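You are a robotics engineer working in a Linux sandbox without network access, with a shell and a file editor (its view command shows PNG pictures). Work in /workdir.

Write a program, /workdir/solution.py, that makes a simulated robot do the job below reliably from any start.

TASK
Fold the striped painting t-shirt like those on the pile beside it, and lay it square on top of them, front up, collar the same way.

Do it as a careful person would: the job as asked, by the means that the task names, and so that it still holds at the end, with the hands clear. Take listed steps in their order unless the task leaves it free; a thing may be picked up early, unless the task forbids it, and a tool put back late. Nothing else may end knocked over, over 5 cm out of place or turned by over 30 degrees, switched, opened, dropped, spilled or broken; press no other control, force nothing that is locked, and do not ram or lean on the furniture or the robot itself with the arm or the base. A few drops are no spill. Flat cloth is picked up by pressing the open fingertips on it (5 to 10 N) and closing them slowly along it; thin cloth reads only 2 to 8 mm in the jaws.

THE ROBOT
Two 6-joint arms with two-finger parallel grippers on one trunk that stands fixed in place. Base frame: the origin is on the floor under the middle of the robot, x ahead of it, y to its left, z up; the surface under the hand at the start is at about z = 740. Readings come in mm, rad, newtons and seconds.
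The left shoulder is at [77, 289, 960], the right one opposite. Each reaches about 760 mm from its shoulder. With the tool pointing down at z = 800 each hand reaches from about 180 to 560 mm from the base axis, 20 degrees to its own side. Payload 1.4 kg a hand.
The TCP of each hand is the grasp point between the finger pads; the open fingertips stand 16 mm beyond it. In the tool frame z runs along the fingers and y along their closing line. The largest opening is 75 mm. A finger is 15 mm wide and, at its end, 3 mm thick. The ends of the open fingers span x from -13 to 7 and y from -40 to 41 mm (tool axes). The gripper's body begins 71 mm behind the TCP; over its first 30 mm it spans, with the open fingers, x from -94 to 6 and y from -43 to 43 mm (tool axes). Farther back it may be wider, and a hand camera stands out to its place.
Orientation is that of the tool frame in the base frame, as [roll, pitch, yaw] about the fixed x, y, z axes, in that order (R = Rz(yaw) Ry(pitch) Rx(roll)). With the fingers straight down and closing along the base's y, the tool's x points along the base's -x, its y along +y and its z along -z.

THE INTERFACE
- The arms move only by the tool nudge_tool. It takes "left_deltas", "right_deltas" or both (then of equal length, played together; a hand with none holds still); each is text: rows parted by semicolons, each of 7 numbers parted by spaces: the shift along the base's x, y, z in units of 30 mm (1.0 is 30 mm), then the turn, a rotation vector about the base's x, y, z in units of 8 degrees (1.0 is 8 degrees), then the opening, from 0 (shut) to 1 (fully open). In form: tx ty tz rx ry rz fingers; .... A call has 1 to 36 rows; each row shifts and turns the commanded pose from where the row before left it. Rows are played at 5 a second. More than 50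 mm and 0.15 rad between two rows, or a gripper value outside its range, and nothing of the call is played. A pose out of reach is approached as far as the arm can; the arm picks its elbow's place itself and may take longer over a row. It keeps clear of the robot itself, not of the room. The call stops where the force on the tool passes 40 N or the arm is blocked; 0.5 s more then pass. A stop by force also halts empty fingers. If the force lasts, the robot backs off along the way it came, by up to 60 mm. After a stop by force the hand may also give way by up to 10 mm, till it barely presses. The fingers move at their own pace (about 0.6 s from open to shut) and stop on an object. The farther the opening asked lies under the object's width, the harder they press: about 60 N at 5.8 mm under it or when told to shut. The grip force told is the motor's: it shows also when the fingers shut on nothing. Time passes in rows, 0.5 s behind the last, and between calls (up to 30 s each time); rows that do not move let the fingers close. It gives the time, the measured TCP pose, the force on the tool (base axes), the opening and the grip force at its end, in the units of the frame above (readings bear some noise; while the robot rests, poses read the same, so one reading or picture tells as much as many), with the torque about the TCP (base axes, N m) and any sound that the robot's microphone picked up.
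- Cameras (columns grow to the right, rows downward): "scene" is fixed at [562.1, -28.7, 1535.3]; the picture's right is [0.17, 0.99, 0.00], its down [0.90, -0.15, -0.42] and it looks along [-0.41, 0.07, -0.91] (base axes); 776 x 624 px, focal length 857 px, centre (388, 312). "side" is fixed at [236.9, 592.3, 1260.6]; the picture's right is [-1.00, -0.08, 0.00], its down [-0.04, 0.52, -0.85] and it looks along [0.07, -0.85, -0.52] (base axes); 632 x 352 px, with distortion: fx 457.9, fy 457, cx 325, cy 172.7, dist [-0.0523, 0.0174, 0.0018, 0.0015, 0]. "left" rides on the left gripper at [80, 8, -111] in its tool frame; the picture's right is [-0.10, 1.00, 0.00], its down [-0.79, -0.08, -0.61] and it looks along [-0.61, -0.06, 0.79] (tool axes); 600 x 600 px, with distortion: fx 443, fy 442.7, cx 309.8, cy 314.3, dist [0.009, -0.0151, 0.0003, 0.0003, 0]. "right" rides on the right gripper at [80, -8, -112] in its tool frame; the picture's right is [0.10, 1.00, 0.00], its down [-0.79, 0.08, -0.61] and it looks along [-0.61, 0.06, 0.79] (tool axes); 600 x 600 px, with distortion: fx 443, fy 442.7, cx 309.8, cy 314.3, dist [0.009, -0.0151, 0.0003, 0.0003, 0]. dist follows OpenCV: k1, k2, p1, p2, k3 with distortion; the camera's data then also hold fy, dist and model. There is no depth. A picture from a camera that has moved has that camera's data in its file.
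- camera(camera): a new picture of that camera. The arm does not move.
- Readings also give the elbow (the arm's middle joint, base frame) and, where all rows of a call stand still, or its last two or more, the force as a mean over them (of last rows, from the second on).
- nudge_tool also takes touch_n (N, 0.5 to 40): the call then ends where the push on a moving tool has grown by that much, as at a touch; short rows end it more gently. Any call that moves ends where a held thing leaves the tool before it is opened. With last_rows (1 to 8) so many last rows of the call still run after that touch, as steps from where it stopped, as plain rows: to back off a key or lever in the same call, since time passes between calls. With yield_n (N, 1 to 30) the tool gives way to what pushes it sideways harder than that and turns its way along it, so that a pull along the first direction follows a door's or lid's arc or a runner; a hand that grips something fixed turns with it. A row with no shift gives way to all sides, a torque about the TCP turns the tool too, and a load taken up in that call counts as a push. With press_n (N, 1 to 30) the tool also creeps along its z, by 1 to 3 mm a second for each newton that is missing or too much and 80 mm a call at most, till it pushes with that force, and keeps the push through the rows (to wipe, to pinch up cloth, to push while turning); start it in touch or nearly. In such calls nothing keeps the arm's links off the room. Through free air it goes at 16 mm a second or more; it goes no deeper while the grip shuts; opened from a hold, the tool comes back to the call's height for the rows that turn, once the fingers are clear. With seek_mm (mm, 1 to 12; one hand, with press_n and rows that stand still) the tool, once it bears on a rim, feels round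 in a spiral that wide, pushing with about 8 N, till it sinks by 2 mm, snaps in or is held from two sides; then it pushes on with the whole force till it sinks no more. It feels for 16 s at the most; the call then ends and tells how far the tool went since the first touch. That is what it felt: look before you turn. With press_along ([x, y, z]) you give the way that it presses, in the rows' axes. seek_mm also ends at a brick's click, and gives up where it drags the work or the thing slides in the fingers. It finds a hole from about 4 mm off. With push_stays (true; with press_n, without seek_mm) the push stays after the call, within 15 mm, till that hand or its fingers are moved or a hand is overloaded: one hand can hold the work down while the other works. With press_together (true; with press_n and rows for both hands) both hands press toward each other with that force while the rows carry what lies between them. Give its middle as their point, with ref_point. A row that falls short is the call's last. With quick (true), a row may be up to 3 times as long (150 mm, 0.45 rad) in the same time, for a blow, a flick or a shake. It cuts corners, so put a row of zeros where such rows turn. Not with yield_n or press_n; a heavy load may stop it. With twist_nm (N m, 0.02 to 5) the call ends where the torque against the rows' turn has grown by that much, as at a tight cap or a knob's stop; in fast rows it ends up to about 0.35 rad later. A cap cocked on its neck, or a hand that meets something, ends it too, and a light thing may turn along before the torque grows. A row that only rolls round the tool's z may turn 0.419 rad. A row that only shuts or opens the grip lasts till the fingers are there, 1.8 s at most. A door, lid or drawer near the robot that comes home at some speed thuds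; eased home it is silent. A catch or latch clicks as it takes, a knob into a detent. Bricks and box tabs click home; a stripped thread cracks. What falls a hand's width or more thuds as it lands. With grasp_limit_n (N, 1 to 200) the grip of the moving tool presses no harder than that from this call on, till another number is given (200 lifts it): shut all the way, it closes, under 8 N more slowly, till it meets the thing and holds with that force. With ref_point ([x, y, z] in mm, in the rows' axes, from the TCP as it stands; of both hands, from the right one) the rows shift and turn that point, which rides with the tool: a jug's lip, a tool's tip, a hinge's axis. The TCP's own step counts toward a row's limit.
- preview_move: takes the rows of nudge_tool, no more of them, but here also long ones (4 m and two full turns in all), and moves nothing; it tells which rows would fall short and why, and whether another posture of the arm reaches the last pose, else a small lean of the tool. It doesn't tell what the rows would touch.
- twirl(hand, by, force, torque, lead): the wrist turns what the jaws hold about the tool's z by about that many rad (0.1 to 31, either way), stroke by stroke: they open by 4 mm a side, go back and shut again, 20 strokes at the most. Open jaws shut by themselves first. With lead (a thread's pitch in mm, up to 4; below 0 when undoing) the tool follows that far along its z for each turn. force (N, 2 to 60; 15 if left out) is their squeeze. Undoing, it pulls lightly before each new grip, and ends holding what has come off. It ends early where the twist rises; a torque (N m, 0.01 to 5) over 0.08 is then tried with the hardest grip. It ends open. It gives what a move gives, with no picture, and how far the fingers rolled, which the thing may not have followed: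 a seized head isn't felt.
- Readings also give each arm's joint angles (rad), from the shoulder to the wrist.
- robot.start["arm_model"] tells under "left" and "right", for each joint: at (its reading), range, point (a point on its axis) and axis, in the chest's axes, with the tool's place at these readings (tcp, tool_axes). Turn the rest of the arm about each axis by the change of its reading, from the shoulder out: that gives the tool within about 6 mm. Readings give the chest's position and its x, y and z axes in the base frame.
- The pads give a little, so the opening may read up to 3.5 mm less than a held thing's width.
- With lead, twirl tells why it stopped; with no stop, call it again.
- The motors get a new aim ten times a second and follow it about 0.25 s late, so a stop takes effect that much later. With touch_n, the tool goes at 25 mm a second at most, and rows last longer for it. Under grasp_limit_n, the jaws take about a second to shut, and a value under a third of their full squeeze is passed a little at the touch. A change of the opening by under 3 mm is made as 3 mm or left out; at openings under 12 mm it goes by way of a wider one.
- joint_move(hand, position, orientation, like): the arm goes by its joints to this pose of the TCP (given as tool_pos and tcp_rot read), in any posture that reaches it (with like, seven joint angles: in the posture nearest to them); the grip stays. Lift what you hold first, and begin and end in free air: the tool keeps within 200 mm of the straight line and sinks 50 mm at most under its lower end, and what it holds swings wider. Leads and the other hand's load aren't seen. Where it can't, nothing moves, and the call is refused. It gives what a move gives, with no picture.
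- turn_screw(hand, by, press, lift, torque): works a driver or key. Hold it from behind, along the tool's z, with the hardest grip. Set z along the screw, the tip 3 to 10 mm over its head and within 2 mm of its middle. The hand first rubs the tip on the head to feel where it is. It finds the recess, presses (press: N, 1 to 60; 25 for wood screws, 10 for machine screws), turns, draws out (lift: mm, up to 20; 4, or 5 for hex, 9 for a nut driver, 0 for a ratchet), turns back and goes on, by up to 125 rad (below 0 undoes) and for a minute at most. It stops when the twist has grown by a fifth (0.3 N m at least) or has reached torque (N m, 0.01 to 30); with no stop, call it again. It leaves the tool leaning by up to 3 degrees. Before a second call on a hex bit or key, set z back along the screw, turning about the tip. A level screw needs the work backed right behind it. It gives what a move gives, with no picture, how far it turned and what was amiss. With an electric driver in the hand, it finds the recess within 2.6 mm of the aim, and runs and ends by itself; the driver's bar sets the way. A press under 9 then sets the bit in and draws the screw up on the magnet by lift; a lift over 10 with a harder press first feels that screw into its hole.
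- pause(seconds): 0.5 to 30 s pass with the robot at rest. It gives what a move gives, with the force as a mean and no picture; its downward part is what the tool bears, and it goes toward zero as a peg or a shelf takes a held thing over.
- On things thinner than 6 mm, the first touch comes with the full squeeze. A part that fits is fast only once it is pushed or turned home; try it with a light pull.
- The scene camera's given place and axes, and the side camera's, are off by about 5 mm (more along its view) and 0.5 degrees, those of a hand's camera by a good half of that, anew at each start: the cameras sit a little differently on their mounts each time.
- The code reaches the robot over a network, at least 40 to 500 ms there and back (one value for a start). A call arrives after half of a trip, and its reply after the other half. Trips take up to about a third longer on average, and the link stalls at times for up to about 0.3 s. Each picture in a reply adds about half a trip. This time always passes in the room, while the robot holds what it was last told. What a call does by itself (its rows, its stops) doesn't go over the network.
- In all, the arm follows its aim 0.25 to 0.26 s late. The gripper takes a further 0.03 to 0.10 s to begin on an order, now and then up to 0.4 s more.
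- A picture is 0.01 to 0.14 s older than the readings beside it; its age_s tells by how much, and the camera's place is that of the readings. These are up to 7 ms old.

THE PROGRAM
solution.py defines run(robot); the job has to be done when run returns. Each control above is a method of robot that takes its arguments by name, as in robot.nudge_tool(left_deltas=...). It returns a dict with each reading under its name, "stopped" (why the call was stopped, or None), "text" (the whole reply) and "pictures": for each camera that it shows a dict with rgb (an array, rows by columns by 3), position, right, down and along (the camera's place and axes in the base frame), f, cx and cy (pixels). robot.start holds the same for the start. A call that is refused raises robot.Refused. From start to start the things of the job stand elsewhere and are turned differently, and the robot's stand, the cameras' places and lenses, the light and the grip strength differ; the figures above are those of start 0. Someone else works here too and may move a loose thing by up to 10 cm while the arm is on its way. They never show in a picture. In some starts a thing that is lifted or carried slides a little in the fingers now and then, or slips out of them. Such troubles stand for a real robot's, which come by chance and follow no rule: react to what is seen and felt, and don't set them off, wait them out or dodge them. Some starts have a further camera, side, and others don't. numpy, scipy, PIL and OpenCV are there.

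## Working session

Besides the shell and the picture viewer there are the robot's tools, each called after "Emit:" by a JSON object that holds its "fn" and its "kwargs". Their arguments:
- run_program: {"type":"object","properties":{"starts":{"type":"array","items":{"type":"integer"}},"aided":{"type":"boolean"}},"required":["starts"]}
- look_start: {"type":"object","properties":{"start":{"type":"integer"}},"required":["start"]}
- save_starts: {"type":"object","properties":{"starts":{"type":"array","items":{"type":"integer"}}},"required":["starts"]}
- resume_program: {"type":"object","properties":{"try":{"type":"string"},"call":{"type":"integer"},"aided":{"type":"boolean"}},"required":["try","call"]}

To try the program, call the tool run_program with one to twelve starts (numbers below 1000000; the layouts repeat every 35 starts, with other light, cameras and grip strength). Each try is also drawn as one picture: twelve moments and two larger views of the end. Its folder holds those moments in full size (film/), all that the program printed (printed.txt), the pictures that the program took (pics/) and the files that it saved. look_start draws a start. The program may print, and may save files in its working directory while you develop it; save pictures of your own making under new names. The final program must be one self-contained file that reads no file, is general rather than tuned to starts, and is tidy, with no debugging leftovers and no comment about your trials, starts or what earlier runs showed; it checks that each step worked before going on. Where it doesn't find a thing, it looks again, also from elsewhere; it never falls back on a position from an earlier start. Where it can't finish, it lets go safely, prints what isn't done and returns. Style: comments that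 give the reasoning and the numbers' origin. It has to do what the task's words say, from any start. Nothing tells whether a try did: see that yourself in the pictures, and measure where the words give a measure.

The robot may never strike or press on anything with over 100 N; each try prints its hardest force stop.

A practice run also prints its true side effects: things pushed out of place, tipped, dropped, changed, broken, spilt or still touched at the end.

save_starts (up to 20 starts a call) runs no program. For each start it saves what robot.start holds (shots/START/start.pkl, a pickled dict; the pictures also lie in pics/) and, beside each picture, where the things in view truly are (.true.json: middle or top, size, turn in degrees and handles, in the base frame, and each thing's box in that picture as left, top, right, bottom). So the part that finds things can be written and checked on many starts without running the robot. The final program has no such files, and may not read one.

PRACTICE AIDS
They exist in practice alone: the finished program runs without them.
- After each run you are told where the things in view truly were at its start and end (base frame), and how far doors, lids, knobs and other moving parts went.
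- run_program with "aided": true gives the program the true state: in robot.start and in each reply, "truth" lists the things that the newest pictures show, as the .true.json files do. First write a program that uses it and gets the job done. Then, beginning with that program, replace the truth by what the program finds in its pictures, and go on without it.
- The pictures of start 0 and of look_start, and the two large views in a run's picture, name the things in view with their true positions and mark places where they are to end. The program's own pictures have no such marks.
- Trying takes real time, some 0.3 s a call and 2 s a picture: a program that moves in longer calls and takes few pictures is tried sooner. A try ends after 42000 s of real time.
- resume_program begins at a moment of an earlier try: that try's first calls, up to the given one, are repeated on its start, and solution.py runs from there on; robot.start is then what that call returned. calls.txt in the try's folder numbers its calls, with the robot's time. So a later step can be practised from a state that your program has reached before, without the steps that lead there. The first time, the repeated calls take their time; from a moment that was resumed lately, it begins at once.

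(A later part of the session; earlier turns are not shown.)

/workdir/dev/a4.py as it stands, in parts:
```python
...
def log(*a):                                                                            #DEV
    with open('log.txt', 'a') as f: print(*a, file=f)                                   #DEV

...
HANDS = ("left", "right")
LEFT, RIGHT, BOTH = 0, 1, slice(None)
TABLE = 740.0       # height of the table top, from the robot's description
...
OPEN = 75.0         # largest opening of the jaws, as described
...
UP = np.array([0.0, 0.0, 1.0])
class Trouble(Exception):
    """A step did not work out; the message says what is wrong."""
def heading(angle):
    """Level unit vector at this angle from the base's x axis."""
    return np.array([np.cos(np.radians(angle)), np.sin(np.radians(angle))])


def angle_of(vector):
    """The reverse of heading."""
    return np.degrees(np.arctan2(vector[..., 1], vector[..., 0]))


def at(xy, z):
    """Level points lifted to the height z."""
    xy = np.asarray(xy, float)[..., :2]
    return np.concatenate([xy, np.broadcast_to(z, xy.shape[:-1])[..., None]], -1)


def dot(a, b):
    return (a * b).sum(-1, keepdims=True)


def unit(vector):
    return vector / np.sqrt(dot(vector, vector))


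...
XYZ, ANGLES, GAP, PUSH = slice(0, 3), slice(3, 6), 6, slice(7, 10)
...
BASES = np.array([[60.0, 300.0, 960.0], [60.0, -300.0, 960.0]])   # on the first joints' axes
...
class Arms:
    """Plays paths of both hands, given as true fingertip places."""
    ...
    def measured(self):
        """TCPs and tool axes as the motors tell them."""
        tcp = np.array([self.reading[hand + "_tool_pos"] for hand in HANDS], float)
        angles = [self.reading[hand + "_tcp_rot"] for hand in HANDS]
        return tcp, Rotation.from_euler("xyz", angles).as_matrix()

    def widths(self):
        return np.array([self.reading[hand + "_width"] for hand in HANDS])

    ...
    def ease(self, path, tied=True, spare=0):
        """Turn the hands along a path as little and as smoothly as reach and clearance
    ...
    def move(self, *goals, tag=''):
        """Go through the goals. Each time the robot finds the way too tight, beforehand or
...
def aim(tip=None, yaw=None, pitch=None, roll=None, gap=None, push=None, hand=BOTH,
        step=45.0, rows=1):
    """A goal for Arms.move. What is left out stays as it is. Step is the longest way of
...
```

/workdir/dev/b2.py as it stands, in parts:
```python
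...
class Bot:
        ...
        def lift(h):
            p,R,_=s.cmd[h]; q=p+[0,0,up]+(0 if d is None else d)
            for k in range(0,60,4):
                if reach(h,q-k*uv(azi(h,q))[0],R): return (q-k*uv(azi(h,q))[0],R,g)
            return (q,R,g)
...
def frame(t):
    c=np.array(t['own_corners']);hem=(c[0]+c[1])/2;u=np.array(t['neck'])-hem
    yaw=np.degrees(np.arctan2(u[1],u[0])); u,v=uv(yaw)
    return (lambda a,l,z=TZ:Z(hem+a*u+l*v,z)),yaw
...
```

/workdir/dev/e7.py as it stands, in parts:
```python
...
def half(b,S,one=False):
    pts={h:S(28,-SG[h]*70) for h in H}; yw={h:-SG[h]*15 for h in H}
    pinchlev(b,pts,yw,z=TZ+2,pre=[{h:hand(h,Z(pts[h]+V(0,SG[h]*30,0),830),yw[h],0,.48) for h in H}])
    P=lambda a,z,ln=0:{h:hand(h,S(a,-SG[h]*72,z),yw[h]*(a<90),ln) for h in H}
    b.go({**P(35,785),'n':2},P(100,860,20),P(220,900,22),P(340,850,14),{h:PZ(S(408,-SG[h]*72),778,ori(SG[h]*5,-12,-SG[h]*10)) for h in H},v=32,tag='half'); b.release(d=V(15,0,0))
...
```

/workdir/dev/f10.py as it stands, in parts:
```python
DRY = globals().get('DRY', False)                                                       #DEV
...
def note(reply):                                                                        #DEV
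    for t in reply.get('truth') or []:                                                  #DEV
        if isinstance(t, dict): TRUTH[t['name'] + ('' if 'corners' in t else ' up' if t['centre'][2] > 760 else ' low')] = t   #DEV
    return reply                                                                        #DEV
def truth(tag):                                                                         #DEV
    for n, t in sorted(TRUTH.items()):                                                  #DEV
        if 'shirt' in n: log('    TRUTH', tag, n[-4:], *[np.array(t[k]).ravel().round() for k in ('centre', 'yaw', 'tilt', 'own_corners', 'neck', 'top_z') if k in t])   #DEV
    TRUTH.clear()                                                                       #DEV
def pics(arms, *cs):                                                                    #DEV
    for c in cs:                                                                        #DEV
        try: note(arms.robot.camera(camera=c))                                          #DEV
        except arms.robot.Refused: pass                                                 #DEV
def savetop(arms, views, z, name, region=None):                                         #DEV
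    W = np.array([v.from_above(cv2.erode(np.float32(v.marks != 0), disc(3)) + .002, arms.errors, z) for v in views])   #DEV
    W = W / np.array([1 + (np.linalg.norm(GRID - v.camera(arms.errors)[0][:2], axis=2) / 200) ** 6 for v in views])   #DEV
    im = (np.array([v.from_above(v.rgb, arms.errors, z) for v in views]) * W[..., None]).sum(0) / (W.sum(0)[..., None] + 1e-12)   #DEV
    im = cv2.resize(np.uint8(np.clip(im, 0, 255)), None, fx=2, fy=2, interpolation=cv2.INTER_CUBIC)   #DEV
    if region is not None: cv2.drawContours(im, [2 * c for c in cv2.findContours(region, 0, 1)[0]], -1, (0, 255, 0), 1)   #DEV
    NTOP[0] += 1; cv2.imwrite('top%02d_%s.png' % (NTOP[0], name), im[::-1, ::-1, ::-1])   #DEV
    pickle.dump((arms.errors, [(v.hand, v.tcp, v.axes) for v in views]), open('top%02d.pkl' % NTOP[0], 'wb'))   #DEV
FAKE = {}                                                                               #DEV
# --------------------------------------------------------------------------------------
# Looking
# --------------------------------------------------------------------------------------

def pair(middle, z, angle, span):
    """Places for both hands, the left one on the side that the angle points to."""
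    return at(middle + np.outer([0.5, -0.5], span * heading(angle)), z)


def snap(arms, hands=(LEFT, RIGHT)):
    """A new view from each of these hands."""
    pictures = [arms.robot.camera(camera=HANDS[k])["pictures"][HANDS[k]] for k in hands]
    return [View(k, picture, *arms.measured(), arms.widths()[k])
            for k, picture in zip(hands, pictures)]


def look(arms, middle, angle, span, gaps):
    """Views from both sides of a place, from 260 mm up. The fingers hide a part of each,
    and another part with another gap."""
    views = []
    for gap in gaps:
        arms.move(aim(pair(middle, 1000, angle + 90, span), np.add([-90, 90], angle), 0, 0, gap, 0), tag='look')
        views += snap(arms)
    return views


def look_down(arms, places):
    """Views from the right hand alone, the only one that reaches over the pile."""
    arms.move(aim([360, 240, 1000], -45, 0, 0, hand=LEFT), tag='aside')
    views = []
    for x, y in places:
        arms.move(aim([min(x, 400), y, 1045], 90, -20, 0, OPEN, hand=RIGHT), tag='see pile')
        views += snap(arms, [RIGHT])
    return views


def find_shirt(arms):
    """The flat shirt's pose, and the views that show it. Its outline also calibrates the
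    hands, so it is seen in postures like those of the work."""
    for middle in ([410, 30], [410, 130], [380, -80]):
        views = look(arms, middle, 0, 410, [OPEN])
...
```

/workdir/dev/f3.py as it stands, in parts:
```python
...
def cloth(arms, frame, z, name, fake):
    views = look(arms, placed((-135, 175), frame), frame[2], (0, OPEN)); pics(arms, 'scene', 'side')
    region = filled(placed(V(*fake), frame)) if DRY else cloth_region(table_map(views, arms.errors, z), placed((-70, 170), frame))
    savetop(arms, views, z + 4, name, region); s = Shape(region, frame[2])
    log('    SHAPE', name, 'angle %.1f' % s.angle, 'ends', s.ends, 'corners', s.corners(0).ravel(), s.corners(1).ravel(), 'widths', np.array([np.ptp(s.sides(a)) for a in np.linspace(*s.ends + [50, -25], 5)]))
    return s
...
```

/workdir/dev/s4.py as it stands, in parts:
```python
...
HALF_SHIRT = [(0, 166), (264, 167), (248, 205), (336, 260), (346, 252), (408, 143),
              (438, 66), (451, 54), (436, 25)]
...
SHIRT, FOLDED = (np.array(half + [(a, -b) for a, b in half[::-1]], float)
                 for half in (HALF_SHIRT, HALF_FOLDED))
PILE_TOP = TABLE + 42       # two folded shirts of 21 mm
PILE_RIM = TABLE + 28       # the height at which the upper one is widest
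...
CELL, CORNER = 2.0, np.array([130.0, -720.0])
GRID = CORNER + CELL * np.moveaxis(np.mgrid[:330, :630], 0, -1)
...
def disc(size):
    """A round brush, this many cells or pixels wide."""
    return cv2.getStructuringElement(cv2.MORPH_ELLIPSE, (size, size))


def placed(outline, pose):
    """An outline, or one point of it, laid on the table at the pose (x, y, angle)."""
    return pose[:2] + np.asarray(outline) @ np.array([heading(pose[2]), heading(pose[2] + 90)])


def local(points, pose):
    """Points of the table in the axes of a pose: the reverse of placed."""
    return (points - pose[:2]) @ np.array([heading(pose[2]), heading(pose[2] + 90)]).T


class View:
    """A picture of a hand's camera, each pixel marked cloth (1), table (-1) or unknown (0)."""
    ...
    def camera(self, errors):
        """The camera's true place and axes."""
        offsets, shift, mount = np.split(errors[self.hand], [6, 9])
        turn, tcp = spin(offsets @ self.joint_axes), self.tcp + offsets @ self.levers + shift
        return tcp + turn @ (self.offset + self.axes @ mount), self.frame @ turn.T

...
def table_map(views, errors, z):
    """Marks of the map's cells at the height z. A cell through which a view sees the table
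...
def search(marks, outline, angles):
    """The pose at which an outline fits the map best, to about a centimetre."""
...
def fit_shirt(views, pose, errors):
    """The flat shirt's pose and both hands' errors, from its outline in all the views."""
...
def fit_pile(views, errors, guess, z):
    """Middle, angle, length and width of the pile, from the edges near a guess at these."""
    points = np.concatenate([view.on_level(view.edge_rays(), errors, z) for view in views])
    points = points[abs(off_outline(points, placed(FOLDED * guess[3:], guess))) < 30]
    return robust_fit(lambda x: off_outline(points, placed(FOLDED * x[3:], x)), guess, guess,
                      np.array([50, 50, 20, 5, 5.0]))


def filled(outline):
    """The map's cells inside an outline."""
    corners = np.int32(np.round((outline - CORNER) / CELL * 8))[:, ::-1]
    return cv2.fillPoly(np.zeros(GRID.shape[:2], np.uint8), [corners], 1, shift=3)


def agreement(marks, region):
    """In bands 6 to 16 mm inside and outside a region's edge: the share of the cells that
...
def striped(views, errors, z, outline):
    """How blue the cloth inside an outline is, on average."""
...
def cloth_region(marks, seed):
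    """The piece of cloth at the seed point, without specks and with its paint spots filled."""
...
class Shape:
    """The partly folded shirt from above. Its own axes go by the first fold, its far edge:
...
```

```bash
cd /workdir && python3 - <<'EOF'
head=open('dev/f9.py').read().split('# --------------------------------------------------------------------------------------\n# Looking')[0]
body=r'''# --------------------------------------------------------------------------------------
# Looking
# --------------------------------------------------------------------------------------

def pair(middle, z, angle, span):
    """Places for both hands, the left one on the side that the angle points to."""
    return at(middle + np.outer([0.5, -0.5], span * heading(angle)), z)


def snap(arms, hands=(LEFT, RIGHT)):
    """A new view from each of these hands."""
    pictures = [arms.robot.camera(camera=HANDS[k])["pictures"][HANDS[k]] for k in hands]
    return [View(k, picture, *arms.measured(), arms.widths()[k])
            for k, picture in zip(hands, pictures)]


def look(arms, middle, angle, span, gaps):
    """Views from both sides of a place, from 260 mm up, where the two cameras together
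    cover a whole shirt. The fingers hide a part of each, and another part with another gap."""
    tips, views = pair(middle, TABLE + 260, angle + 90, span), []
    for gap in gaps:
        arms.move(aim(tips, np.add([-90, 90], angle), 0, 0, gap, 0), tag='look')
        views += snap(arms)
    return views


def look_down(arms, places):
    """Views from the right hand alone, the only one that reaches over the pile. At this
    height it does not reach beyond x = 400."""
    arms.move(aim([360, 240, 1000], -45, 0, 0, hand=LEFT), tag='aside')
    views = []
    for x, y in places:
        arms.move(aim([min(x, 400), y, 1045], 90, -20, 0, OPEN, hand=RIGHT), tag='see pile')
        views += snap(arms, [RIGHT])
    return views


def find_shirt(arms):
    """The flat shirt's pose, and the views that show it. Its outline also calibrates the
    hands, so it is seen in postures like those of the work: each hand once far out."""
    for middle in ([410, 30], [410, 130], [380, -80]):
        views = look(arms, middle, 0, 410, [OPEN])
        pose = search(table_map(views, arms.errors, TABLE + 2), SHIRT, range(-180, 180, 6))
        arms.move(aim([[540, 210, 880], [350, 60, 900]], [-45, 30], [15, 20], 0), tag='cal')
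        views += snap(arms)
        arms.move(aim([[400, 190, 950], [400, -130, 950]], [-20, 20], 0, 0),
                  aim([[390, 10, 900], [520, -130, 880]], [-45, 45], [25, 15], 0), tag='cal')
        views += snap(arms)
        if DRY: return TRUE.copy(), views                                               #DEV
        # The second fit starts near the answer, and so is not led off by other edges.
        pose, errors = fit_shirt(views, *fit_shirt(views, pose, arms.errors))
        seen, alike = agreement(table_map(views, errors, TABLE + 2), filled(placed(SHIRT, pose)))
        log('    SHIRT', pose, 'agree %.2f %.2f' % (seen, alike), np.degrees(errors[:, :6]).ravel()); truth('shirt')   #DEV
        if seen > 0.5 and alike > 0.88:
            arms.errors = errors
            savetop(arms, views, TABLE + 2, 'cal', filled(placed(SHIRT, pose)))          #DEV
            return pose, views
    raise Trouble("no shirt lies flat on the table")


def find_pile(arms, shirt, expected=None):
    """The pile as (x, y, angle of its collar, length, width). Shirt is the region of the map
    to leave out, or None once it lies on the pile. The pile is looked for where it is
    expected, then ever farther round."""
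    tours = [[(370, -300), (370, -470)], [(300, -570), (400, -390), (400, -180)]]
    z, size = PILE_RIM, np.array([228.0, 188.0])      # half the shirt's length, by 188
    if expected is not None:
        tours.insert(0, expected[:2] + [(20, 0), (20, -70)])
        size = expected[3:]
    if shirt is None:
        # With the new shirt on top the outline is widest higher up, and looks a little larger.
        z, size, shirt = PILE_TOP, size + [8, 20], np.zeros(GRID.shape[:2], np.uint8)
    views = []
    for tour in tours:
        views += look_down(arms, tour)
        if DRY: return FAKE['pile'].copy()                                              #DEV
        marks = table_map(views, arms.errors, z) * (1 - cv2.dilate(shirt, disc(9)))
        pose = search(marks, FOLDED * size, range(0, 180, 6))
        # The outline is nearly the same all four ways round, but the collar's end is plain.
        ways = pose[2] + np.arange(4) * 90
        end = [(68, -55), (90, -55), (90, 55), (68, 55)]
        blue = np.array([striped(views, arms.errors, z, placed(end, np.r_[pose[:2], way]))
                         for way in ways])
        way = (ways[(blue - np.roll(blue, 2)).argmin()] + 180) % 360 - 180
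        pose = search(marks, FOLDED * size, way + np.arange(-12, 13, 4))
        pile = fit_pile(views, arms.errors, np.r_[pose, size], z)
        seen, alike = agreement(marks, filled(placed(FOLDED * pile[3:], pile)))
        log('    PILE', pile, 'meant', expected, 'agree %.2f %.2f stripes' % (seen, alike), (blue * 1000).round()); truth('pile'); savetop(arms, views, z + 10, 'pile', filled(placed(FOLDED * pile[3:], pile)))   #DEV
        if seen > 0.55 and alike > 0.75:
            return pile if expected is None else np.r_[pile[:3], expected[3:]]
    raise Trouble("the pile is not to be seen on the right")


def survey(arms, frame, pile):
    """The shape of the partly folded shirt, which was laid down at the frame."""
    for shift in ([0, 0], [-30, -70], [-30, 70]):
        views = look(arms, placed((-135, 145), frame) + shift, frame[2], 470, [0, OPEN])
        marks = table_map(views, arms.errors, TABLE + 7)
        marks[filled(placed(FOLDED * (pile[3:] + 24), pile)) > 0] = -1
        region = cloth_region(marks, placed((-70, 170), frame))
        if DRY: region = filled(placed(np.array(FAKE['shape'], float), frame))           #DEV
        seen, _ = agreement(marks, region)
        pics(arms, 'scene', 'side'); savetop(arms, views, TABLE + 10, 'shape', region); log('    seen %.2f area %.0f' % (seen, region.sum() * CELL ** 2)); truth('shape')   #DEV
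        if DRY: seen = 1                                                                 #DEV
        # Even as a strip it covers more than 400 by 150 mm, and it keeps its length of 445.
        if seen > 0.9 and region.sum() * CELL ** 2 > 400 * 150:
            shape = Shape(region, frame[2])
            s = shape; log('    SHAPE angle %.1f' % s.angle, 'ends', s.ends, 'corners', s.corners(0).ravel(), s.corners(1).ravel(), 'widths', s.widths())   #DEV
            if abs(np.ptp(shape.ends) - 445) < 45:
                return shape
    raise Trouble("the shirt does not lie as it should")


def find_hem(arms, pile, expected):
    """The far corner of the dragged strip's hem, in the pile's axes. Only the right hand
    sees it, past the cloth that it holds. Unless bare table shows beside the corner, the
    corner is hidden, and what is expected of it is returned."""
    views = snap(arms, [RIGHT])
    marks = table_map(views, arms.errors, TABLE + 7)
    region = cloth_region(marks, placed(expected + [-40, 45], pile))
    savetop(arms, views, TABLE + 7, 'hem', region); truth('hem')                         #DEV
    along, across = local(GRID[region > 0], pile).T
    end = along[abs(across + 45) < 30].max(initial=0)
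    far = across[abs(along - end + 35) < 15].min(initial=0)
    beside = marks[filled(placed([(end - back, far - out) for back, out in
                                  ((20, 5), (50, 5), (50, 15), (20, 15))], pile)) > 0]
    log('    HEM end %.0f expected %.0f swing %.0f beside %.2f' % (end, expected[0], far - expected[1], beside.mean()))   #DEV
    seen = abs(end - expected[0]) < 50 and beside.sum() < -0.7 * beside.size
    return np.array([end, far]) if seen else expected


# --------------------------------------------------------------------------------------
# Handling cloth
# --------------------------------------------------------------------------------------

def pinch(arms, spots, angles, gap, force, via, check, shift=0, least=1.5):
    """Both hands press on the cloth at the spots and close, moving by the shift as they do.
    Check gets the views from just above and returns the spots, corrected; so does this. A
    grip thinner than least has too few layers, and is tried again, wider and harder."""
    shift = shift + np.zeros((2, 2))
    stages = ((spots, TABLE + 36, 0), (spots, TABLE, force), (spots + shift, TABLE, force))
    states = np.array([aim(at(xy, z), *angles, gap, -push * UP)[0] for xy, z, push in stages])
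    angles = arms.ease(states, tied=False)[1, :, ANGLES]
    log('    pinch', spots.ravel(), angles.ravel())                                      #DEV
    # A pitched finger stands on an edge of its end, and a pressing arm draws in by 5 mm.
    lean = np.sin(np.radians(angles[:, 1]))
    z = TABLE + 1 + np.maximum(7 * lean, -16 * lean)
    lead = (5 - 14 * np.maximum(lean, 0))[:, None] * unit(spots - BASES[:, :2])
    arms.move(via, aim(at(spots + lead, z + 36), *angles.T, gap), tag='hover')
    spots = check(snap(arms))
    hands, ends = np.array([LEFT, RIGHT]), spots + shift
    for more in (0, 2, 4):
        xy, low = (spots + lead)[hands], z[hands]
        again = [aim(at(xy, low + 2), push=0, hand=hands, rows=2),
                 aim(at(xy, low + 12), gap=gap + 3 * more, hand=hands, rows=3)] if more else []
        # The push is asked for only after a slow touch: a fast one peaks at over 40 N.
        arms.move(*again, aim(at(xy, low + 12), *angles[hands].T, hand=hands),
                  aim(at(xy, low), push=-UP, hand=hands, rows=3),
                  aim(push=-(force + more) * UP, hand=hands, rows=4), aim(),
                  aim(at((ends + lead)[hands], low), gap=0, hand=hands, rows=6), aim(), tag='pinch')
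        pics(arms, 'left', 'right'); log('    GRIP', arms.widths(), 'lag', (spots + shift - arms.pose()[0][:, :2]).ravel())   #DEV
        # Friction may have held a hand back from where it was to close.
        ends = ends + 1.3 * np.clip(spots + shift - arms.pose()[0][:, :2], -15, 15)
        hands = np.flatnonzero(arms.widths() < least)
        if not len(hands):
            break
    if arms.widths().min() < 1:
        raise Trouble("the fingers got no hold of the shirt")
    arms.holding = True
    return spots


def pinch_edge(arms, shape, near, inward, angles, force, via, depth=12, extra=0, least=1.5):
    """A grip on the very edge, which leaves no curl: one finger stands on the table outside
    it and sweeps it against the other, which stays on the cloth. For that the hand goes
    inward by nearly half its gap, and by the extra that it lags. Returns the grips."""
    gap, sweep = 44, 18
    inward = inward + np.zeros((2, 2))
    spots = np.array([shape.edge(*line) for line in zip(near, inward)]) + depth * inward
    log('    edge moved', ((spots - near) * inward).sum(1) - depth)                       #DEV

    def check(views):
        log('    HOVER agree %.2f %.2f' % agreement(table_map(views, arms.errors, TABLE + 5), shape.region))   #DEV
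        if DRY: return spots                                                             #DEV
        if agreement(table_map(views, arms.errors, TABLE + 5), shape.region)[1] < 0.75:
            raise Trouble("the shirt has been moved")
        return spots

    shift = (sweep + np.reshape(extra, (-1, 1))) * inward
    return pinch(arms, spots, angles, gap, force, via, check, shift, least) + sweep * inward


def release(arms, sweep=(0, 0)):
    """Open a little, so that the fingers miss the table, slip off the cloth and rise."""
    arms.holding = False
    pics(arms, 'scene', 'left', 'right')                                                 #DEV
    tips = arms.state[:, XYZ] + at(sweep, 0)
    arms.move(aim(gap=28), aim(tips, step=14), aim(tips + 70 * UP), tag='release')


def let_go(arms):
    """From anywhere: set down what is held, open, and rise clear of the things. Whatever
    stops one of these moves, the others are still tried."""
    tips = arms.state[:, XYZ] + 8 * UP
    if arms.holding:
        tips[:, 2] = np.minimum(tips[:, 2], PILE_TOP + 40)
    arms.holding = False
    lifted = at(tips, np.maximum(tips[:, 2], PILE_TOP + 100))
    for goal in (aim(tips, push=0, step=25, rows=2), aim(gap=40, rows=2), aim(lifted, step=25)):
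        with contextlib.suppress(Trouble, arms.robot.Refused):
            arms.move(goal, tag='let go')


def slide_shirt(arms, pose, shift, inner):
    """Draw the flat shirt along under the open fingers, held as near the hem as the table
    allows. Friction holds the soft arms back by a twentieth of the way."""
    lines = [placed([(a, side) for a in range(28, 300, 4)], pose) for side in (135, -135)]
    spots = np.array([line[np.argmax(line[:, 0] + shift[0] > inner)] for line in lines])
    ends, low = spots + 1.05 * shift, TABLE + 7
    log('    SLIDE', shift, spots.ravel())                                               #DEV
    arms.move(aim(at(spots + [40, 0], 860), [-10, 10], -20, 0, 50), aim(at(spots, low + 20)),
              aim(at(spots, low), push=-5 * UP, rows=3), aim(), aim(at(ends, low), step=10), aim(),
              aim(at(ends, low + 20), push=0, rows=3), aim(at(ends + [70, 0], 880)), tag='slide')
    if DRY: TRUE[:2] += shift                                                            #DEV


def lay_down(length, drag):
    """(way, height) of the hands that lay a hanging cloth flat. It hangs as a chain whose
    pull is the friction (0.5) of the part that lies, and is dragged a little to stay taut."""
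    part = np.array([0.06, 0.15, 0.26, 0.38, 0.5, 0.66])
    pull, hanging = 0.5 * part * length, (1 - part) * length
    way = part * length + pull * np.arcsinh(hanging / pull) + drag * np.minimum(1, 2 * part)
    return zip(way, np.hypot(hanging, pull) - pull)


def trail(length, lift):
    """How far the end of a dragged strip trails the hands that hold it at the lift. It
    hangs as that chain does, with a friction of 0.6; its stiffness adds 32 mm."""
    hanging = np.arange(50, length - 5)
    pull = 0.6 * (length - hanging)
    return np.interp(lift, np.hypot(hanging, pull) - pull,
                     length - hanging + pull * np.arcsinh(hanging / pull)) + 32


# --------------------------------------------------------------------------------------
# Moving the pile
# --------------------------------------------------------------------------------------

TURN_Y = -205.0       # the pile is turned here, as far right as the left hand reaches it
# The fingertips push on the lower shirt, which bears the rest: at half its height, and
# 11 mm inside its outline, since the rounded edge gives no hold.
PILE_FOOT, PILE_INSET = TABLE + 11, 11.0


def push_pile(arms, pile, goal):
    """The right hand pushes the pile sideways with both fingers, whose tips lead. Their
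    face is 7 mm from the TCP. The arm sags a little on its way, so its aim rises."""
    way = np.sign(goal[1] - pile[1])

    def spot(pose, room, z, **more):
        tip = placed((3, -way * (pile[4] / 2 - PILE_INSET + 7 + room)), pose)
        return aim(at(tip, z), pose[2] - 90 * way, hand=RIGHT, **more)

    arms.move(spot(pile, 45, 900, pitch=0, roll=0, gap=OPEN), spot(pile, 40, 810, pitch=-15),
              spot(pile, 40, PILE_FOOT, rows=3), spot(goal, 0, PILE_FOOT + 2, step=20), aim(rows=2),
              spot(goal, 35, PILE_FOOT + 10, step=20), spot(goal, 45, 880), tag='push')
    FAKE['pile'] = np.array(goal)                                                        #DEV


def carry_pile(arms, poses, squeeze):
    """Both hands clamp the pile by its sides and slide it through the poses. The left wrist
    cannot turn the upright side of its fingers to the pile. Their other sides slope by 30
    degrees, so that hand leans further than that, for its tips to lead."""
    def sides(pose, room, z, squeeze=0, **more):
        left, right = pose[4] / 2 - PILE_INSET + room + np.array([3, 7])
        push = np.outer([-squeeze, squeeze], at(heading(pose[2] + 90), 0))
        # Under this load the left hand rides up a little and the right one sags.
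        return aim(at(placed([(0, left), (0, -right)], pose), z + np.array([-3, 2])),
                   pose[2] - np.array([172, 90]), [0, -12], [40, 0], [0, OPEN], push, **more)

    first, last = poses[0], poses[-1]
    # A pose every 6 degrees keeps the hands on their circle round the pile's middle.
    between = [a + (b - a) * part for a, b in zip(poses, poses[1:])
               for part in np.linspace(0, 1, 2 + int(abs(b - a)[2] / 6))[1:]]
    arms.move(sides(first, 52, 900), sides(first, 38, 810), sides(first, 38, PILE_FOOT, rows=3),
              sides(first, 0, PILE_FOOT, step=10), sides(first, 0, PILE_FOOT, squeeze, rows=3),
              aim(), tag='clamp')
    pics(arms, 'scene', 'side'); truth('clamped')                                        #DEV
    arms.move(*[sides(pose, 0, PILE_FOOT, squeeze, step=14) for pose in between], aim(), tag='turn')
    # The pile's friction holds the soft arms back; the readings tell by how much.
    lag = at(arms.state[:, XYZ] - arms.pose()[0], 0)
    arms.move(aim(arms.state[:, XYZ] + lag, rows=2), aim(), tag='lag')
    pics(arms, 'scene', 'side'); truth('turned')                                         #DEV
    arms.move(sides(last, 0, PILE_FOOT, rows=3), sides(last, 34, PILE_FOOT, step=12),
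              sides(last, 42, 810), sides(last, 52, 890), tag='unclamp')
    FAKE['pile'] = np.array(last)                                                        #DEV


# --------------------------------------------------------------------------------------
# The job
# --------------------------------------------------------------------------------------

class Job:
    """The steps in their order. Each looks for itself, so that it can be tried again."""

    def __init__(self, robot):
        self.arms = Arms(robot)
        self.pile = None      # where the pile was last seen
        self.home = None      # where it stood before it was moved
        self.frame = None     # where the first fold is laid: (x, y) at the collar, and angle
        self.strip = None     # the shirt's shape with both sides folded in
        self.region = None    # the map's cells that it takes, while it lies beside the pile
        self.inner = None     # the least x at which fingers press on the table
        self.squeeze = 4.0    # the force of the next clamp on the pile

    def attempt(self, step, tries=3):
        """Try a step till it works, letting go after each failure. A picture that lacks
        what is measured in it is such a failure too."""
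        for _ in range(tries):
            try:
                return step()
            except (Trouble, self.arms.robot.Refused, ValueError, IndexError) as trouble:
                log('TROUBLE', step.__name__, repr(trouble)); pics(self.arms, 'scene', 'side', 'left', 'right')   #DEV
                reason = str(trouble)
                let_go(self.arms)
        raise Trouble(reason)

    def grips(self, pose):
        """Two points of the right fold line, near the hem and near the shoulder. The fold
        comes to lie a few millimetres outside them."""
        return placed([(30, 4 - self.pile[4] / 2), (385, 11 - self.pile[4] / 2)], pose)

    def place_shirt(self):
        """Find both things, and slide the shirt till the hands reach its right fold line."""
        for _ in range(3):
            pose, views = find_shirt(self.arms)
            self.pile = find_pile(self.arms, filled(placed(SHIRT, pose)), self.pile)
            pile = placed(FOLDED * self.pile[3:], self.pile)
            if self.frame is None:
                # The table is taken to end 45 mm short of the nearest thing on it. The near
                # sleeve will reach 300 mm from the fold. Below x = 218 a hand would meet the
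                # platform. The fold is laid askew, which brings its collar nearer.
                edge = min(placed(SHIRT, pose)[:, 0].min(), pile[:, 0].min()) - 45
                self.inner = max(218, edge + 20)
                self.frame = np.array([max(540, edge + 318), 0, -13])
            shifts = np.moveaxis(np.mgrid[-140:141:4, -140:141:4], 0, -1).reshape(-1, 2)
            near, far = (grip + shifts - BASES[RIGHT, :2] for grip in self.grips(pose))
            room = placed(SHIRT, pose)[:, 1].min() + shifts[:, 1] - pile[:, 1].max()
            # The right hand presses well up to 570 mm out. The left wrist must stay 80 mm
            # short of the right arm's plane, where that elbow is, and within its own reach.
            beyond = dot(near, heading(angle_of(far) + 90).T)[:, 0]
            near_x, near_y = (near + BASES[RIGHT, :2]).T
            lack = np.maximum([np.hypot(*far.T) - 570, 3 * (80 - beyond), -160 - near_y,
                               5 * (self.inner - near_x), 5 * (15 - room)], 0)
            # Cloth follows well toward the hem; sideways it is more apt to ruck.
            shift = shifts[((lack ** 2).sum(0) + shifts ** 2 @ [0.02, 0.4]).argmin()]
            log('    PLACE', shift, 'lack', lack[:, (shifts == shift).all(1)].ravel())   #DEV
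            if np.hypot(*shift) < 28:       # so little the hands make up for by leaning
                return pose, views
            slide_shirt(self.arms, pose, shift, self.inner)
        raise Trouble("the shirt stays out of reach")

    def fold_first_side(self):
        """Lift the shirt by its right fold line, turn it a quarter, and lay it down away
        from the robot. It then lies face down, collar to the right, that side folded in."""
        arms = self.arms
        pose, views = self.place_shirt()

        def check(close_views):
            if DRY: return self.grips(pose)                                              #DEV
            found, errors = fit_shirt(views + close_views, pose, arms.errors)
            marks = table_map(close_views, errors, TABLE + 2)
            log('    HOVER', found, 'agree %.2f %.2f' % agreement(marks, filled(placed(SHIRT, found))))   #DEV
            if agreement(marks, filled(placed(SHIRT, found)))[1] < 0.8:
                raise Trouble("the shirt has been moved")
            arms.errors = errors
            return self.grips(found)

        # Front and back together read 3 mm; with the front alone the shirt would shear.
        spots, yaw = self.grips(pose), pose[2] + np.array([-12, 10])
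        via = aim(at(spots + [[30, 70], [0, -50]], 850), yaw, 0, 0, 46)
        middle = pinch(arms, spots, (yaw, 0, 0), 46, 9, via, check, least=2.4).mean(0)
        span, first_yaw = np.hypot(*(spots[0] - spots[1])) + 2, arms.state[:, 3]

        def hold(middle, z, turned=1, pitch=0, **more):
            """The fold held taut, turned by this part of the quarter. High up, the wrists
            follow the turn only partly, and lean."""
            angle = (pose[2] + 180) * (1 - turned) + (self.frame[2] + 90) * turned
            last_yaw = np.array([-100, -73] if turned == 1 and z < 900 else [-80, -45])
            return aim(pair(middle, z, angle, span), first_yaw * (1 - turned) + last_yaw * turned,
                       pitch, 16 * (z > 1000), push=0, step=38, **more)

        def short_of_fold(way):
            return placed((-way, span / 2), self.frame)

        # The body hangs 240 mm from the grips, which take up 23 mm, and the sleeve 340 mm.
        # Lifted clear, the sleeve swings to the near side and touches down first.
        body = HALF_SHIRT[0][1] + self.pile[4] / 2 - 23
        laying = [hold(short_of_fold(290 - way), TABLE + z) for way, z in lay_down(body, 285 - body)]
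        arms.move(hold(middle, 785, 0, None, rows=2), hold(middle + [0, 50], 850, 0.2),
                  hold((middle + [380, 90]) / 2, 910, 0.42),
                  hold(short_of_fold(150) - [20, 90], 970, 0.68),
                  hold(short_of_fold(302), TABLE + 345), hold(short_of_fold(327), TABLE + 352), aim(),
                  hold(short_of_fold(290), TABLE + body + 12), *laying,
                  hold(short_of_fold(0), TABLE + 22), tag='R1')
        release(arms)
        FAKE['shape'] = [(23, 386), (23, -40), (-120, -62), (-315, 47), (-262, 140), (-229, 125), (-229, 386)]   #DEV

    def fold_second_side(self):
        """Fold the near side over by its hem corner and its cuff, to the pile's width."""
        arms = self.arms
        shape = survey(arms, self.frame, self.pile)
        # With one side in, the hem is about 250 mm wide instead of 332.
        if shape.widths()[-1] > 295:
            raise Trouble("the first side does not stay folded")
        (near, end), (far, _) = shape.corners(1)
        outermost = shape.points @ [-1, -0.25]      # slanted, to pick the cuff's upper corner
        cuff = shape.points[outermost > outermost.max() - 3].mean(0)
        edges = np.array([(near, end - 13), cuff])
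        # The strip is made 5 mm narrower than the pile: it spreads when it is folded in half.
        flaps = np.array([far, shape.sides(cuff[1])[1]]) - edges[:, 0] - self.pile[4] + [4, 6]
        edges, yaw = edges @ shape.axes, shape.angle + np.array([-90, 90])
        log('    edges', edges.ravel(), 'flaps', flaps)                                   #DEV
        via = aim(at(edges + 30 * shape.across, 860), yaw, 0, 0, 44)
        grips = pinch_edge(arms, shape, edges, shape.across, (yaw, 0, 0), 7, via)
        # An edge travels twice its flap; the grips are 34 mm in, before and after. The arch
        # is flatter than a half circle, so that it does not lift the rest.
        ways = np.maximum(2 * flaps - 68, 10)
        arch = ((0.03, 0.13), (0.25, 0.31), (0.5, 0.36), (0.78, 0.23), (1, 0))
        arms.move(*[aim(at(grips + np.outer(part * ways, shape.across),
                           TABLE + np.array([14, 18]) + rise * ways), push=0, step=25)
                    for part, rise in arch], tag='S3')
        release(arms)
        FAKE['shape'] = [(23, 386), (23, -40), (-69, -64), (-161, -40), (-161, 386)]     #DEV
        self.strip = survey(arms, self.frame, self.pile)
        if self.strip.widths().max() > self.pile[4] + 40:
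            raise Trouble("the second side does not stay folded")

    def carry(self, poses):
        """Slide the pile with both hands. The joints' friction takes an unknown part of the
        squeeze, so each further clamp is firmer. Above 6 N it would tilt the light pile."""
        self.pile = poses[-1]
        carry_pile(self.arms, poses, self.squeeze)
        self.squeeze = min(self.squeeze + 0.8, 6)

    def push(self, x, y, angle):
        """Push the pile to this y, and as near to this x as a slant of 1 in 7 brings it."""
        pile, slant = self.pile, abs(y - self.pile[1]) / 7
        self.pile = np.r_[np.clip(x, pile[0] - slant, pile[0] + slant), y, angle, pile[3:]]
        push_pile(self.arms, pile, self.pile)

    def bring_pile(self, strip):
        """Set the pile in line with the strip, collar to collar, with 26 mm between them
        for the fingers."""
        arms, self.region = self.arms, strip.region
        middle = strip.sides(strip.ends.mean()).mean()
        goal = np.r_[[middle, strip.ends[0] - 26 - self.pile[3] / 2] @ strip.axes,
                     strip.angle + 90, self.pile[3:]]
        for left in range(6)[::-1]:
            pile = self.pile = find_pile(arms, self.region, self.pile)
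            if self.home is None:
                self.home = pile
            # The fold goes by where the pile is seen, so it may be a little off the goal.
            off = abs(np.r_[strip.axes @ (pile - goal)[:2], pile[2] - goal[2]])
            log('    OFF', strip.axes @ (pile - goal)[:2], pile[2] - goal[2])             #DEV
            if (off < np.multiply([10, 14, 3], 1 if left > 1 else 1.8)).all():
                return
            if pile[1] < TURN_Y - 35:
                self.push(pile[0], TURN_Y, pile[2])
            else:
                clear = goal - np.r_[36 * strip.along, 0, 0, 0]    # room for its corners to swing
                self.carry([pile, clear, goal] if off[2] > 15 else [pile, goal])
        raise Trouble("the pile could not be set in line with the shirt")

    def fold_onto_pile(self):
        """Drag the strip by its shoulders till the hem lies on the pile's collar end, then
        bring the shoulders back over it. That makes the last fold in place, front up."""
        arms = self.arms
        strip, self.strip = self.strip or survey(arms, self.frame, self.pile), None
        self.bring_pile(strip)
        pile = self.pile
        # Each corner is taken along its diagonal, and only just: a deep bite leaves a crease.
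        # The right hand, stretched far out, lags more and must keep off the collar's tip.
        corners = strip.corners(0)
        corners[:, 1] = corners[:, 1].mean() + np.array([0, 4])
        corners, yaw = corners @ strip.axes, np.array([-45, 42])
        angles = (strip.angle + yaw, [20, 8], 7)
        via = aim(at(corners + [[-30, 110], [0, 0]], 880), *angles, 44)
        grips = pinch_edge(arms, strip, corners, heading(strip.angle + yaw + 90).T, angles, 8, via,
                           depth=7, extra=[0, 6], least=1.75)
        middle, span = grips.mean(0), np.hypot(*(grips[0] - grips[1])) + 10
        aside = middle @ strip.across - strip.sides(strip.ends.mean()).mean()
        length = strip.ends[1] - middle @ strip.along
        skew = -np.diff(arms.pose()[0][:, :2] @ strip.along)[0]    # the left hand's, to the hem
        log('    S4 length %.0f span %.0f aside %.0f skew %.1f' % (length, span, aside, skew))   #DEV

        def hold(middle, z, slope, angle, yaw, pitch, roll=0, step=30, askew=0, **more):
            """The cloth leaves the hands at the slope: 0 is to the left, 90 is down."""
            run, drop = (skew + askew) * heading(slope)
            tips = pair(middle, z, angle + 180, span)
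            tips += np.outer([0.5, -0.5], at(run * heading(angle + 90), -drop))
            return aim(tips, np.add(angle, yaw), pitch, roll, push=0, step=step, **more)

        def over(way, z, slope, *angles, out=0, **more):
            """Over the pile, this far in from its collar end, and out from the robot. The
            upper half, 185 mm long, can go out only by turning about the fold."""
            return hold(placed((pile[3] / 2 - way, -aside - out), pile), PILE_TOP + z, slope,
                        pile[2] - 90, *angles, askew=-out * span / 185, **more)

        # Half way, the hem is still on the table, and shows how the strip is running.
        way, z = 105, 148
        arms.move(hold(middle, 785, 30, strip.angle, yaw, None, rows=2),
                  hold(middle - 12 * strip.along, 880, 50, strip.angle, yaw, [30, 12]),
                  over(0, z, 65, yaw, [45, 16]), over(way, z, 65, yaw, [55, 16], -5), tag='pull')
        expected = np.array([pile[3] / 2 - way + trail(length, PILE_TOP + z - TABLE),
                             -strip.widths()[-1] / 2])
        late, swing = find_hem(arms, pile, expected) - expected
        # The strip is stiff in its plane: one hand ahead by 1 mm swings the hem by 2 to 3 mm.
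        skew += np.clip(0.45 * swing, -15, 15)
        # The hem is to end 17 mm inside the tips of the pile's collar.
        way, z = 17 + trail(length, 255) + 0.7 * late, 255
        arms.move(over(135, 185, 65, yaw, [55, 16]), over(190, 240, 65, yaw, [55, 16], 0),
                  over(way, z, 65, yaw, [55, 16], step=22), tag='drag')
        pics(arms, 'scene', 'side', 'right'); truth('drag')                              #DEV
        # An arc about the pile's other end keeps the upper half taut; slack, it would kink.
        # It bows outward, so that the loose sleeve falls inside. The grips lie 55 to 60 mm
        # below the collar's tips, and end just above the layers.
        arms.move(over(238, 205, 90, yaw, [50, 15], out=8),
                  over(172, 182, 115, [-35, 42], [40, 15], -10, out=20),
                  over(127, 145, 135, [-20, 41], [30, 13], -22, out=22),
                  over(89, 100, 150, [-10, 40], [25, 12], -30, out=16),
                  over(59, 38, 170, [-10, 40], [20, 12], -30, out=1, step=22), tag='S4')
        self.region = None
        # Swept forward, the fingers lay the collar flat instead of leaving it standing.
        release(arms, 35 * heading(pile[2]))

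    def check_stack(self):
        """See that the shirt keeps within the 25 mm allowed of the pile's edges."""
        arms, pile = self.arms, self.pile
        views = look_down(arms, pile[:2] + [(0, 50), (10, -25), (20, -100)])
        if DRY: return                                                                   #DEV
        region = cloth_region(table_map(views, arms.errors, PILE_TOP + 18), pile[:2])
        points = local(GRID[region > 0], pile)
        pics(arms, 'scene', 'side'); truth('done')                                       #DEV
        log('    RESULT', points.min(0) + pile[3:] / 2, points.max(0) - pile[3:] / 2); savetop(arms, views, PILE_TOP + 20, 'done', filled(placed(FOLDED * pile[3:], pile)))   #DEV
        overhang = (abs(points) - pile[3:] / 2).max()
        if overhang > 25:
            raise Trouble("it stands out over the pile's edge by %.0f mm" % overhang)

    def return_pile(self):
        """Turn the pile back and push it to where it stood: if it can be, to within about
        half of the 50 mm and 30 degrees that are allowed."""
        arms, home = self.arms, self.home
        x = home[0] - 8       # both ways of moving it drift outward by about so much
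        for left in range(6)[::-1]:
            pile = self.pile = find_pile(arms, self.region, self.pile)
            off, within_reach = abs(pile - home), pile[1] > TURN_Y - 35
            # A push squares the pile by itself, but mends its x only a little.
            astray = (off[[0, 2]] > ([28, 16] if within_reach and left > 3 else [38, 22])).any()
            if not astray and off[1] < 20:
                return
            if left and astray and within_reach:
                self.carry([pile, np.r_[x, TURN_Y, home[2:]]])
            elif left:
                self.push(x, TURN_Y if astray else home[1], home[2])
        raise Trouble("it stays out of place")


def run(robot):
    if DRY: FAKE['pile'] = np.array([*PILE0[:2], 1, 227, 187.])                          #DEV
    log('VARIANT', {}); camera = robot.camera; robot.camera = lambda **k: note(camera(**k))   #DEV
    job = Job(robot)
    try:
        job.attempt(job.fold_first_side)
        job.attempt(job.fold_second_side)
        job.attempt(job.fold_onto_pile)
        job.attempt(job.check_stack, tries=1)
    except Trouble as trouble:
        log('FAILED', trouble)                                                           #DEV
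        print("Not done: the shirt is not folded square on the pile (%s)." % trouble)
    if job.home is not None:
        try:
            job.attempt(job.return_pile, tries=2)
        except Trouble as trouble:
            log('FAILED', trouble)                                                       #DEV
            print("Not done: the pile is not put back (%s)." % trouble)
        with contextlib.suppress(Trouble): job.check_stack()                             #DEV
'''
open('dev/f10.py','w').write(head+body)
open('dev/build4.sh','w').write('cd /workdir; cat dev/a4.py dev/s4.py dev/$1 > solution.py\n')
open('dev/strip.py','w').write(r'''"""strip.py fN.py OUT : the tidy program, without the #DEV lines and the tags"""
import sys,re
s=''.join(open('/workdir/dev/'+f).read() for f in ('a4.py','s4.py',sys.argv[1]))
s='\n'.join(l for l in s.split('\n') if not l.rstrip().endswith('#DEV'))
s=re.sub(r",\s*tag='[^']*'",'',s)
s=re.sub(r'\n{4,}','\n\n\n',s).rstrip()+'\n'
open(sys.argv[2],'w').write(s)
''')
EOF
bash dev/build4.sh f10.py && python3 dev/dry3.py 2,22,17 '!!|FAILED|TROUBLE' 2>/dev/null; python3 dev/strip.py f10.py /tmp/final.py; wc -l /tmp/final.py; awk 'length>100{print FILENAME": "FNR": "length}' /tmp/final.py; grep -n "DEV\|tag\|log(\|DRY\|FAKE\|open(" /tmp/final.py; python3 -m pyflakes /tmp/final.py 2>&1 | head
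```

```text
2 time 212 cpu 7.7
22 time 212 cpu 7.7
17 time 233 cpu 8.6
1171 /tmp/final.py
/tmp/final.py: 997: 101
/tmp/final.py: 1001: 102
755:    stages = ((spots, TABLE + 36, 0), (spots, TABLE, force), (spots + shift, TABLE, force))
756:    states = np.array([aim(at(xy, z), *angles, gap, -push * UP)[0] for xy, z, push in stages])
python3.13: No module named pyflakes
```

```bash
cd /workdir && python3 - <<'EOF'
p='dev/f10.py'; s=open(p).read()
a='''        laying = [hold(short_of_fold(290 - way), TABLE + z) for way, z in lay_down(body, 285 - body)]
'''
b='''        laying = [hold(short_of_fold(290 - way), TABLE + z)
                  for way, z in lay_down(body, 285 - body)]
'''
assert a in s; s=s.replace(a,b)
a='''                  hold(short_of_fold(302), TABLE + 345), hold(short_of_fold(327), TABLE + 352), aim(),
                  hold(short_of_fold(290), TABLE + body + 12), *laying,
'''
b='''                  hold(short_of_fold(302), TABLE + 345), hold(short_of_fold(327), TABLE + 352),
                  aim(), hold(short_of_fold(290), TABLE + body + 12), *laying,
'''
assert a in s; s=s.replace(a,b)
open(p,'w').write(s)
EOF
python3 dev/strip.py f10.py /tmp/final.py && python3 - <<'EOF'
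import symtable,builtins
src=open('/tmp/final.py').read(); ns={}; exec(compile(src,'f','exec'),ns)
used=set()
def walk(t):
    for s in t.get_symbols():
        if s.is_global() and s.is_referenced():
            used.add(s.get_name())
            if s.get_name() not in ns and not hasattr(builtins,s.get_name()): print('undefined',t.get_name(),s.get_name())
    for c in t.get_children(): walk(c)
walk(symtable.symtable(src,'f','exec'))
print('unused',[k for k in ns if k not in used and not k.startswith('__')])
EOF
sed -n 1,345p /tmp/final.py | sed -n '1,30p;225,345p'
```

```text
unused ['run']
"""Fold a t-shirt like those on the pile beside it, and lay it square on top of them.

1. The hand cameras find the flat shirt and the pile. The shirt's outline, seen in several
   postures, also tells how far each hand truly is from its readings.
2. Both hands lift the shirt by one fold line and lay it down face down, that side folded in.
3. They fold the other side in, which leaves a strip as wide as the pile.
4. Cloth stays square only between two hands, and the left one does not reach the pile. So
   the pile is slid in line with the strip.
5. The strip is drawn on to the pile by its shoulders and folded in half there. A finished
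   packet would crumple where it is pinched, and leave its lowest layers behind.
6. The pile is slid back to where it stood.
"""
import contextlib
import re

import cv2
import numpy as np
from scipy.linalg import block_diag
from scipy.spatial.transform import Rotation

# Units: mm, degrees and newtons. Whatever comes in pairs is in the order left, right.
HANDS = ("left", "right")
LEFT, RIGHT, BOTH = 0, 1, slice(None)
TABLE = 740.0       # height of the table top, from the robot's description
TIP = 16.0          # the fingertips stand this far beyond the TCP
OPEN = 75.0         # largest opening of the jaws, as described
CALL_ROWS = 36      # most rows of one call
UP = np.array([0.0, 0.0, 1.0])



        def shortfalls(changes, parting):
            trial = np.repeat(path[None], len(changes), 0)
            trial[..., ANGLES] += changes
            # The margins cover the centimetre by which the soft arms miss their aim.
            margins = (8, 12 + spare, 14, 16 + spare)
            rooms = zip(self.clearances(trial), margins, (14, 7, 7, parting))
            return np.concatenate([weight * np.maximum(margin - room, 0)
                                   for room, margin, weight in rooms], -1)

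        change = np.zeros(count * 6)
        # Reach comes first: the arms are parted only once both have a sensible posture.
        for parting in (0, 0, 0, 0.5, 1, 2) + (4,) * 14:
            lack = shortfalls(change.reshape(count, 2, 3) + probes, parting)
            slope = (2 * (lack[1:] - lack[0])).transpose(1, 0, 2)
            normal = stay + block_diag(*(slope @ slope.transpose(0, 2, 1)))
            step = np.linalg.solve(normal, stay @ change + (slope @ lack[0, ..., None]).ravel())
            trials = change - np.outer([1, 0.5, 0.2, 0.05], np.clip(step, -15, 15))
            costs = (shortfalls(trials.reshape(-1, count, 2, 3), parting) ** 2).sum((1, 2))
            change = trials[np.argmin(costs + (trials @ stay * trials).sum(1))]
        eased = path.copy()
        eased[..., ANGLES] += change.reshape(count, 2, 3)
        return eased

    def plan(self, goals):
        """States, one for each row, from the present one through the goals. A row turns by
        8 degrees at most."""
        path = [self.state]
        for goal, step, rows in goals:
            way = np.nan_to_num(goal - path[-1])
            rows = max(rows, np.linalg.norm(way[:, XYZ], axis=1).max() / step,
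                       np.linalg.norm(way[:, ANGLES], axis=1).max() / 8)
            rows = int(np.ceil(rows))
            path += list(path[-1] + way * np.linspace(1 / rows, 1, rows)[:, None, None])
        return np.array(path[1:])

    def rows_for(self, path, split=True):
        """A path as rows of nudge_tool (row, hand, 7 numbers), and each row's place in it."""
        rows, places = [], []
        tcp, axes = self.sent
        for place, (goal_tcp, goal_axes) in enumerate(zip(*self.command(path))):
            shift = goal_tcp - tcp
            turn = Rotation.from_matrix(goal_axes @ np.swapaxes(axes, 1, 2)).as_rotvec()
            # A row may be 50 mm and 0.15 rad long; its units are 30 mm and 8 degrees.
            parts = 1 + split * int(max(np.linalg.norm(shift, axis=1).max() / 49.5,
                                        np.linalg.norm(turn, axis=1).max() / 0.148))
            rows += [np.c_[shift / 30 / parts, np.degrees(turn) / 8 / parts,
                           np.clip(path[place, :, GAP] / OPEN, 0, 1)]] * parts
            places += [place] * parts
            tcp, axes = goal_tcp, goal_axes
        return np.array(rows), places

    def objection(self, path):
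        """Whether a path would fall short. Where room is tight, the robot's preview decides."""
        _, stand, _, between = self.clearances(path)
        if min(stand.min(), between.min()) > 40:
            return False
        # The preview takes long rows, but no more of them than a move does.
        sparse, _ = self.rows_for(path[::-1 - len(path) // CALL_ROWS][::-1], split=False)
        text = self.robot.preview_move(**as_text(sparse))["text"]
        return "fall short" in text

    def move(self, *goals):
        """Go through the goals. Each time the robot finds the way too tight, beforehand or
        on the way, the rest is eased again with more room to spare."""
        path, spare = self.plan(goals), 0
        for _ in range(7):
            eased = self.ease(path, spare=spare)
            if spare < 20 and self.objection(eased):
                spare += 11
                continue
            cut = self.play(eased)
            if cut is None:
                return
            path = eased[min(cut + 1, len(path) - 1):]
            if "would meet" in self.reading["text"]:
                spare += 11
                if spare > 45:
                    break
        raise Trouble("a place is out of reach")

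    def play(self, path):
        """Play a path. A row that falls short, or cloth that gives way between closing
        fingers, ends a call without harm: then the place where it ended is returned."""
        rows, places = self.rows_for(path)
        for first in range(0, len(rows), CALL_ROWS):
            self.reading = self.robot.nudge_tool(**as_text(rows[first:first + CALL_ROWS]))
            stopped = self.reading["stopped"] or ""
            end = re.search(r"(?:stopped in|out of reach.*?) row (\d+)",
                            stopped + self.reading["text"])
            if stopped or end:
                cut = places[min(first + int(end[1]), len(rows)) - 1] if end else 0
                self.resume(path[cut, :, GAP])
                if stopped and "left the tool" not in stopped:
                    raise Trouble("a move was stopped: " + stopped)
                if not stopped and path[cut, :, PUSH].any():      # the push is still asked for
                    self.sent, self.state = self.command(path[cut]), path[cut]
            else:
                cut = None
            # Jaws that have lost the cloth read 0.0.
            if self.holding and self.widths().min() < 0.4:
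                self.resume(0 * self.widths())
                raise Trouble("the shirt slipped out of the fingers")
            if cut is not None:
                return cut
        self.sent, self.state = self.command(path[-1]), path[-1]
        return None


def as_text(rows):
    """Rows as the arguments of nudge_tool."""
    return {hand + "_deltas": ";".join(" ".join("%.4f" % x for x in row) for row in rows[:, k])
            for k, hand in enumerate(HANDS)}


def aim(tip=None, yaw=None, pitch=None, roll=None, gap=None, push=None, hand=BOTH,
        step=45.0, rows=1):
    """A goal for Arms.move. What is left out stays as it is. Step is the longest way of
    one row (0.2 s), and rows is the least number of them."""
    goal = np.full((2, 10), np.nan)
    for column, value in zip((XYZ, 3, 4, 5, GAP, PUSH), (tip, yaw, pitch, roll, gap, push)):
```

```bash
cd /workdir && cp /tmp/final.py solution.py && cp solution.py dev/final_v1.py
```

```text
(no output)
```

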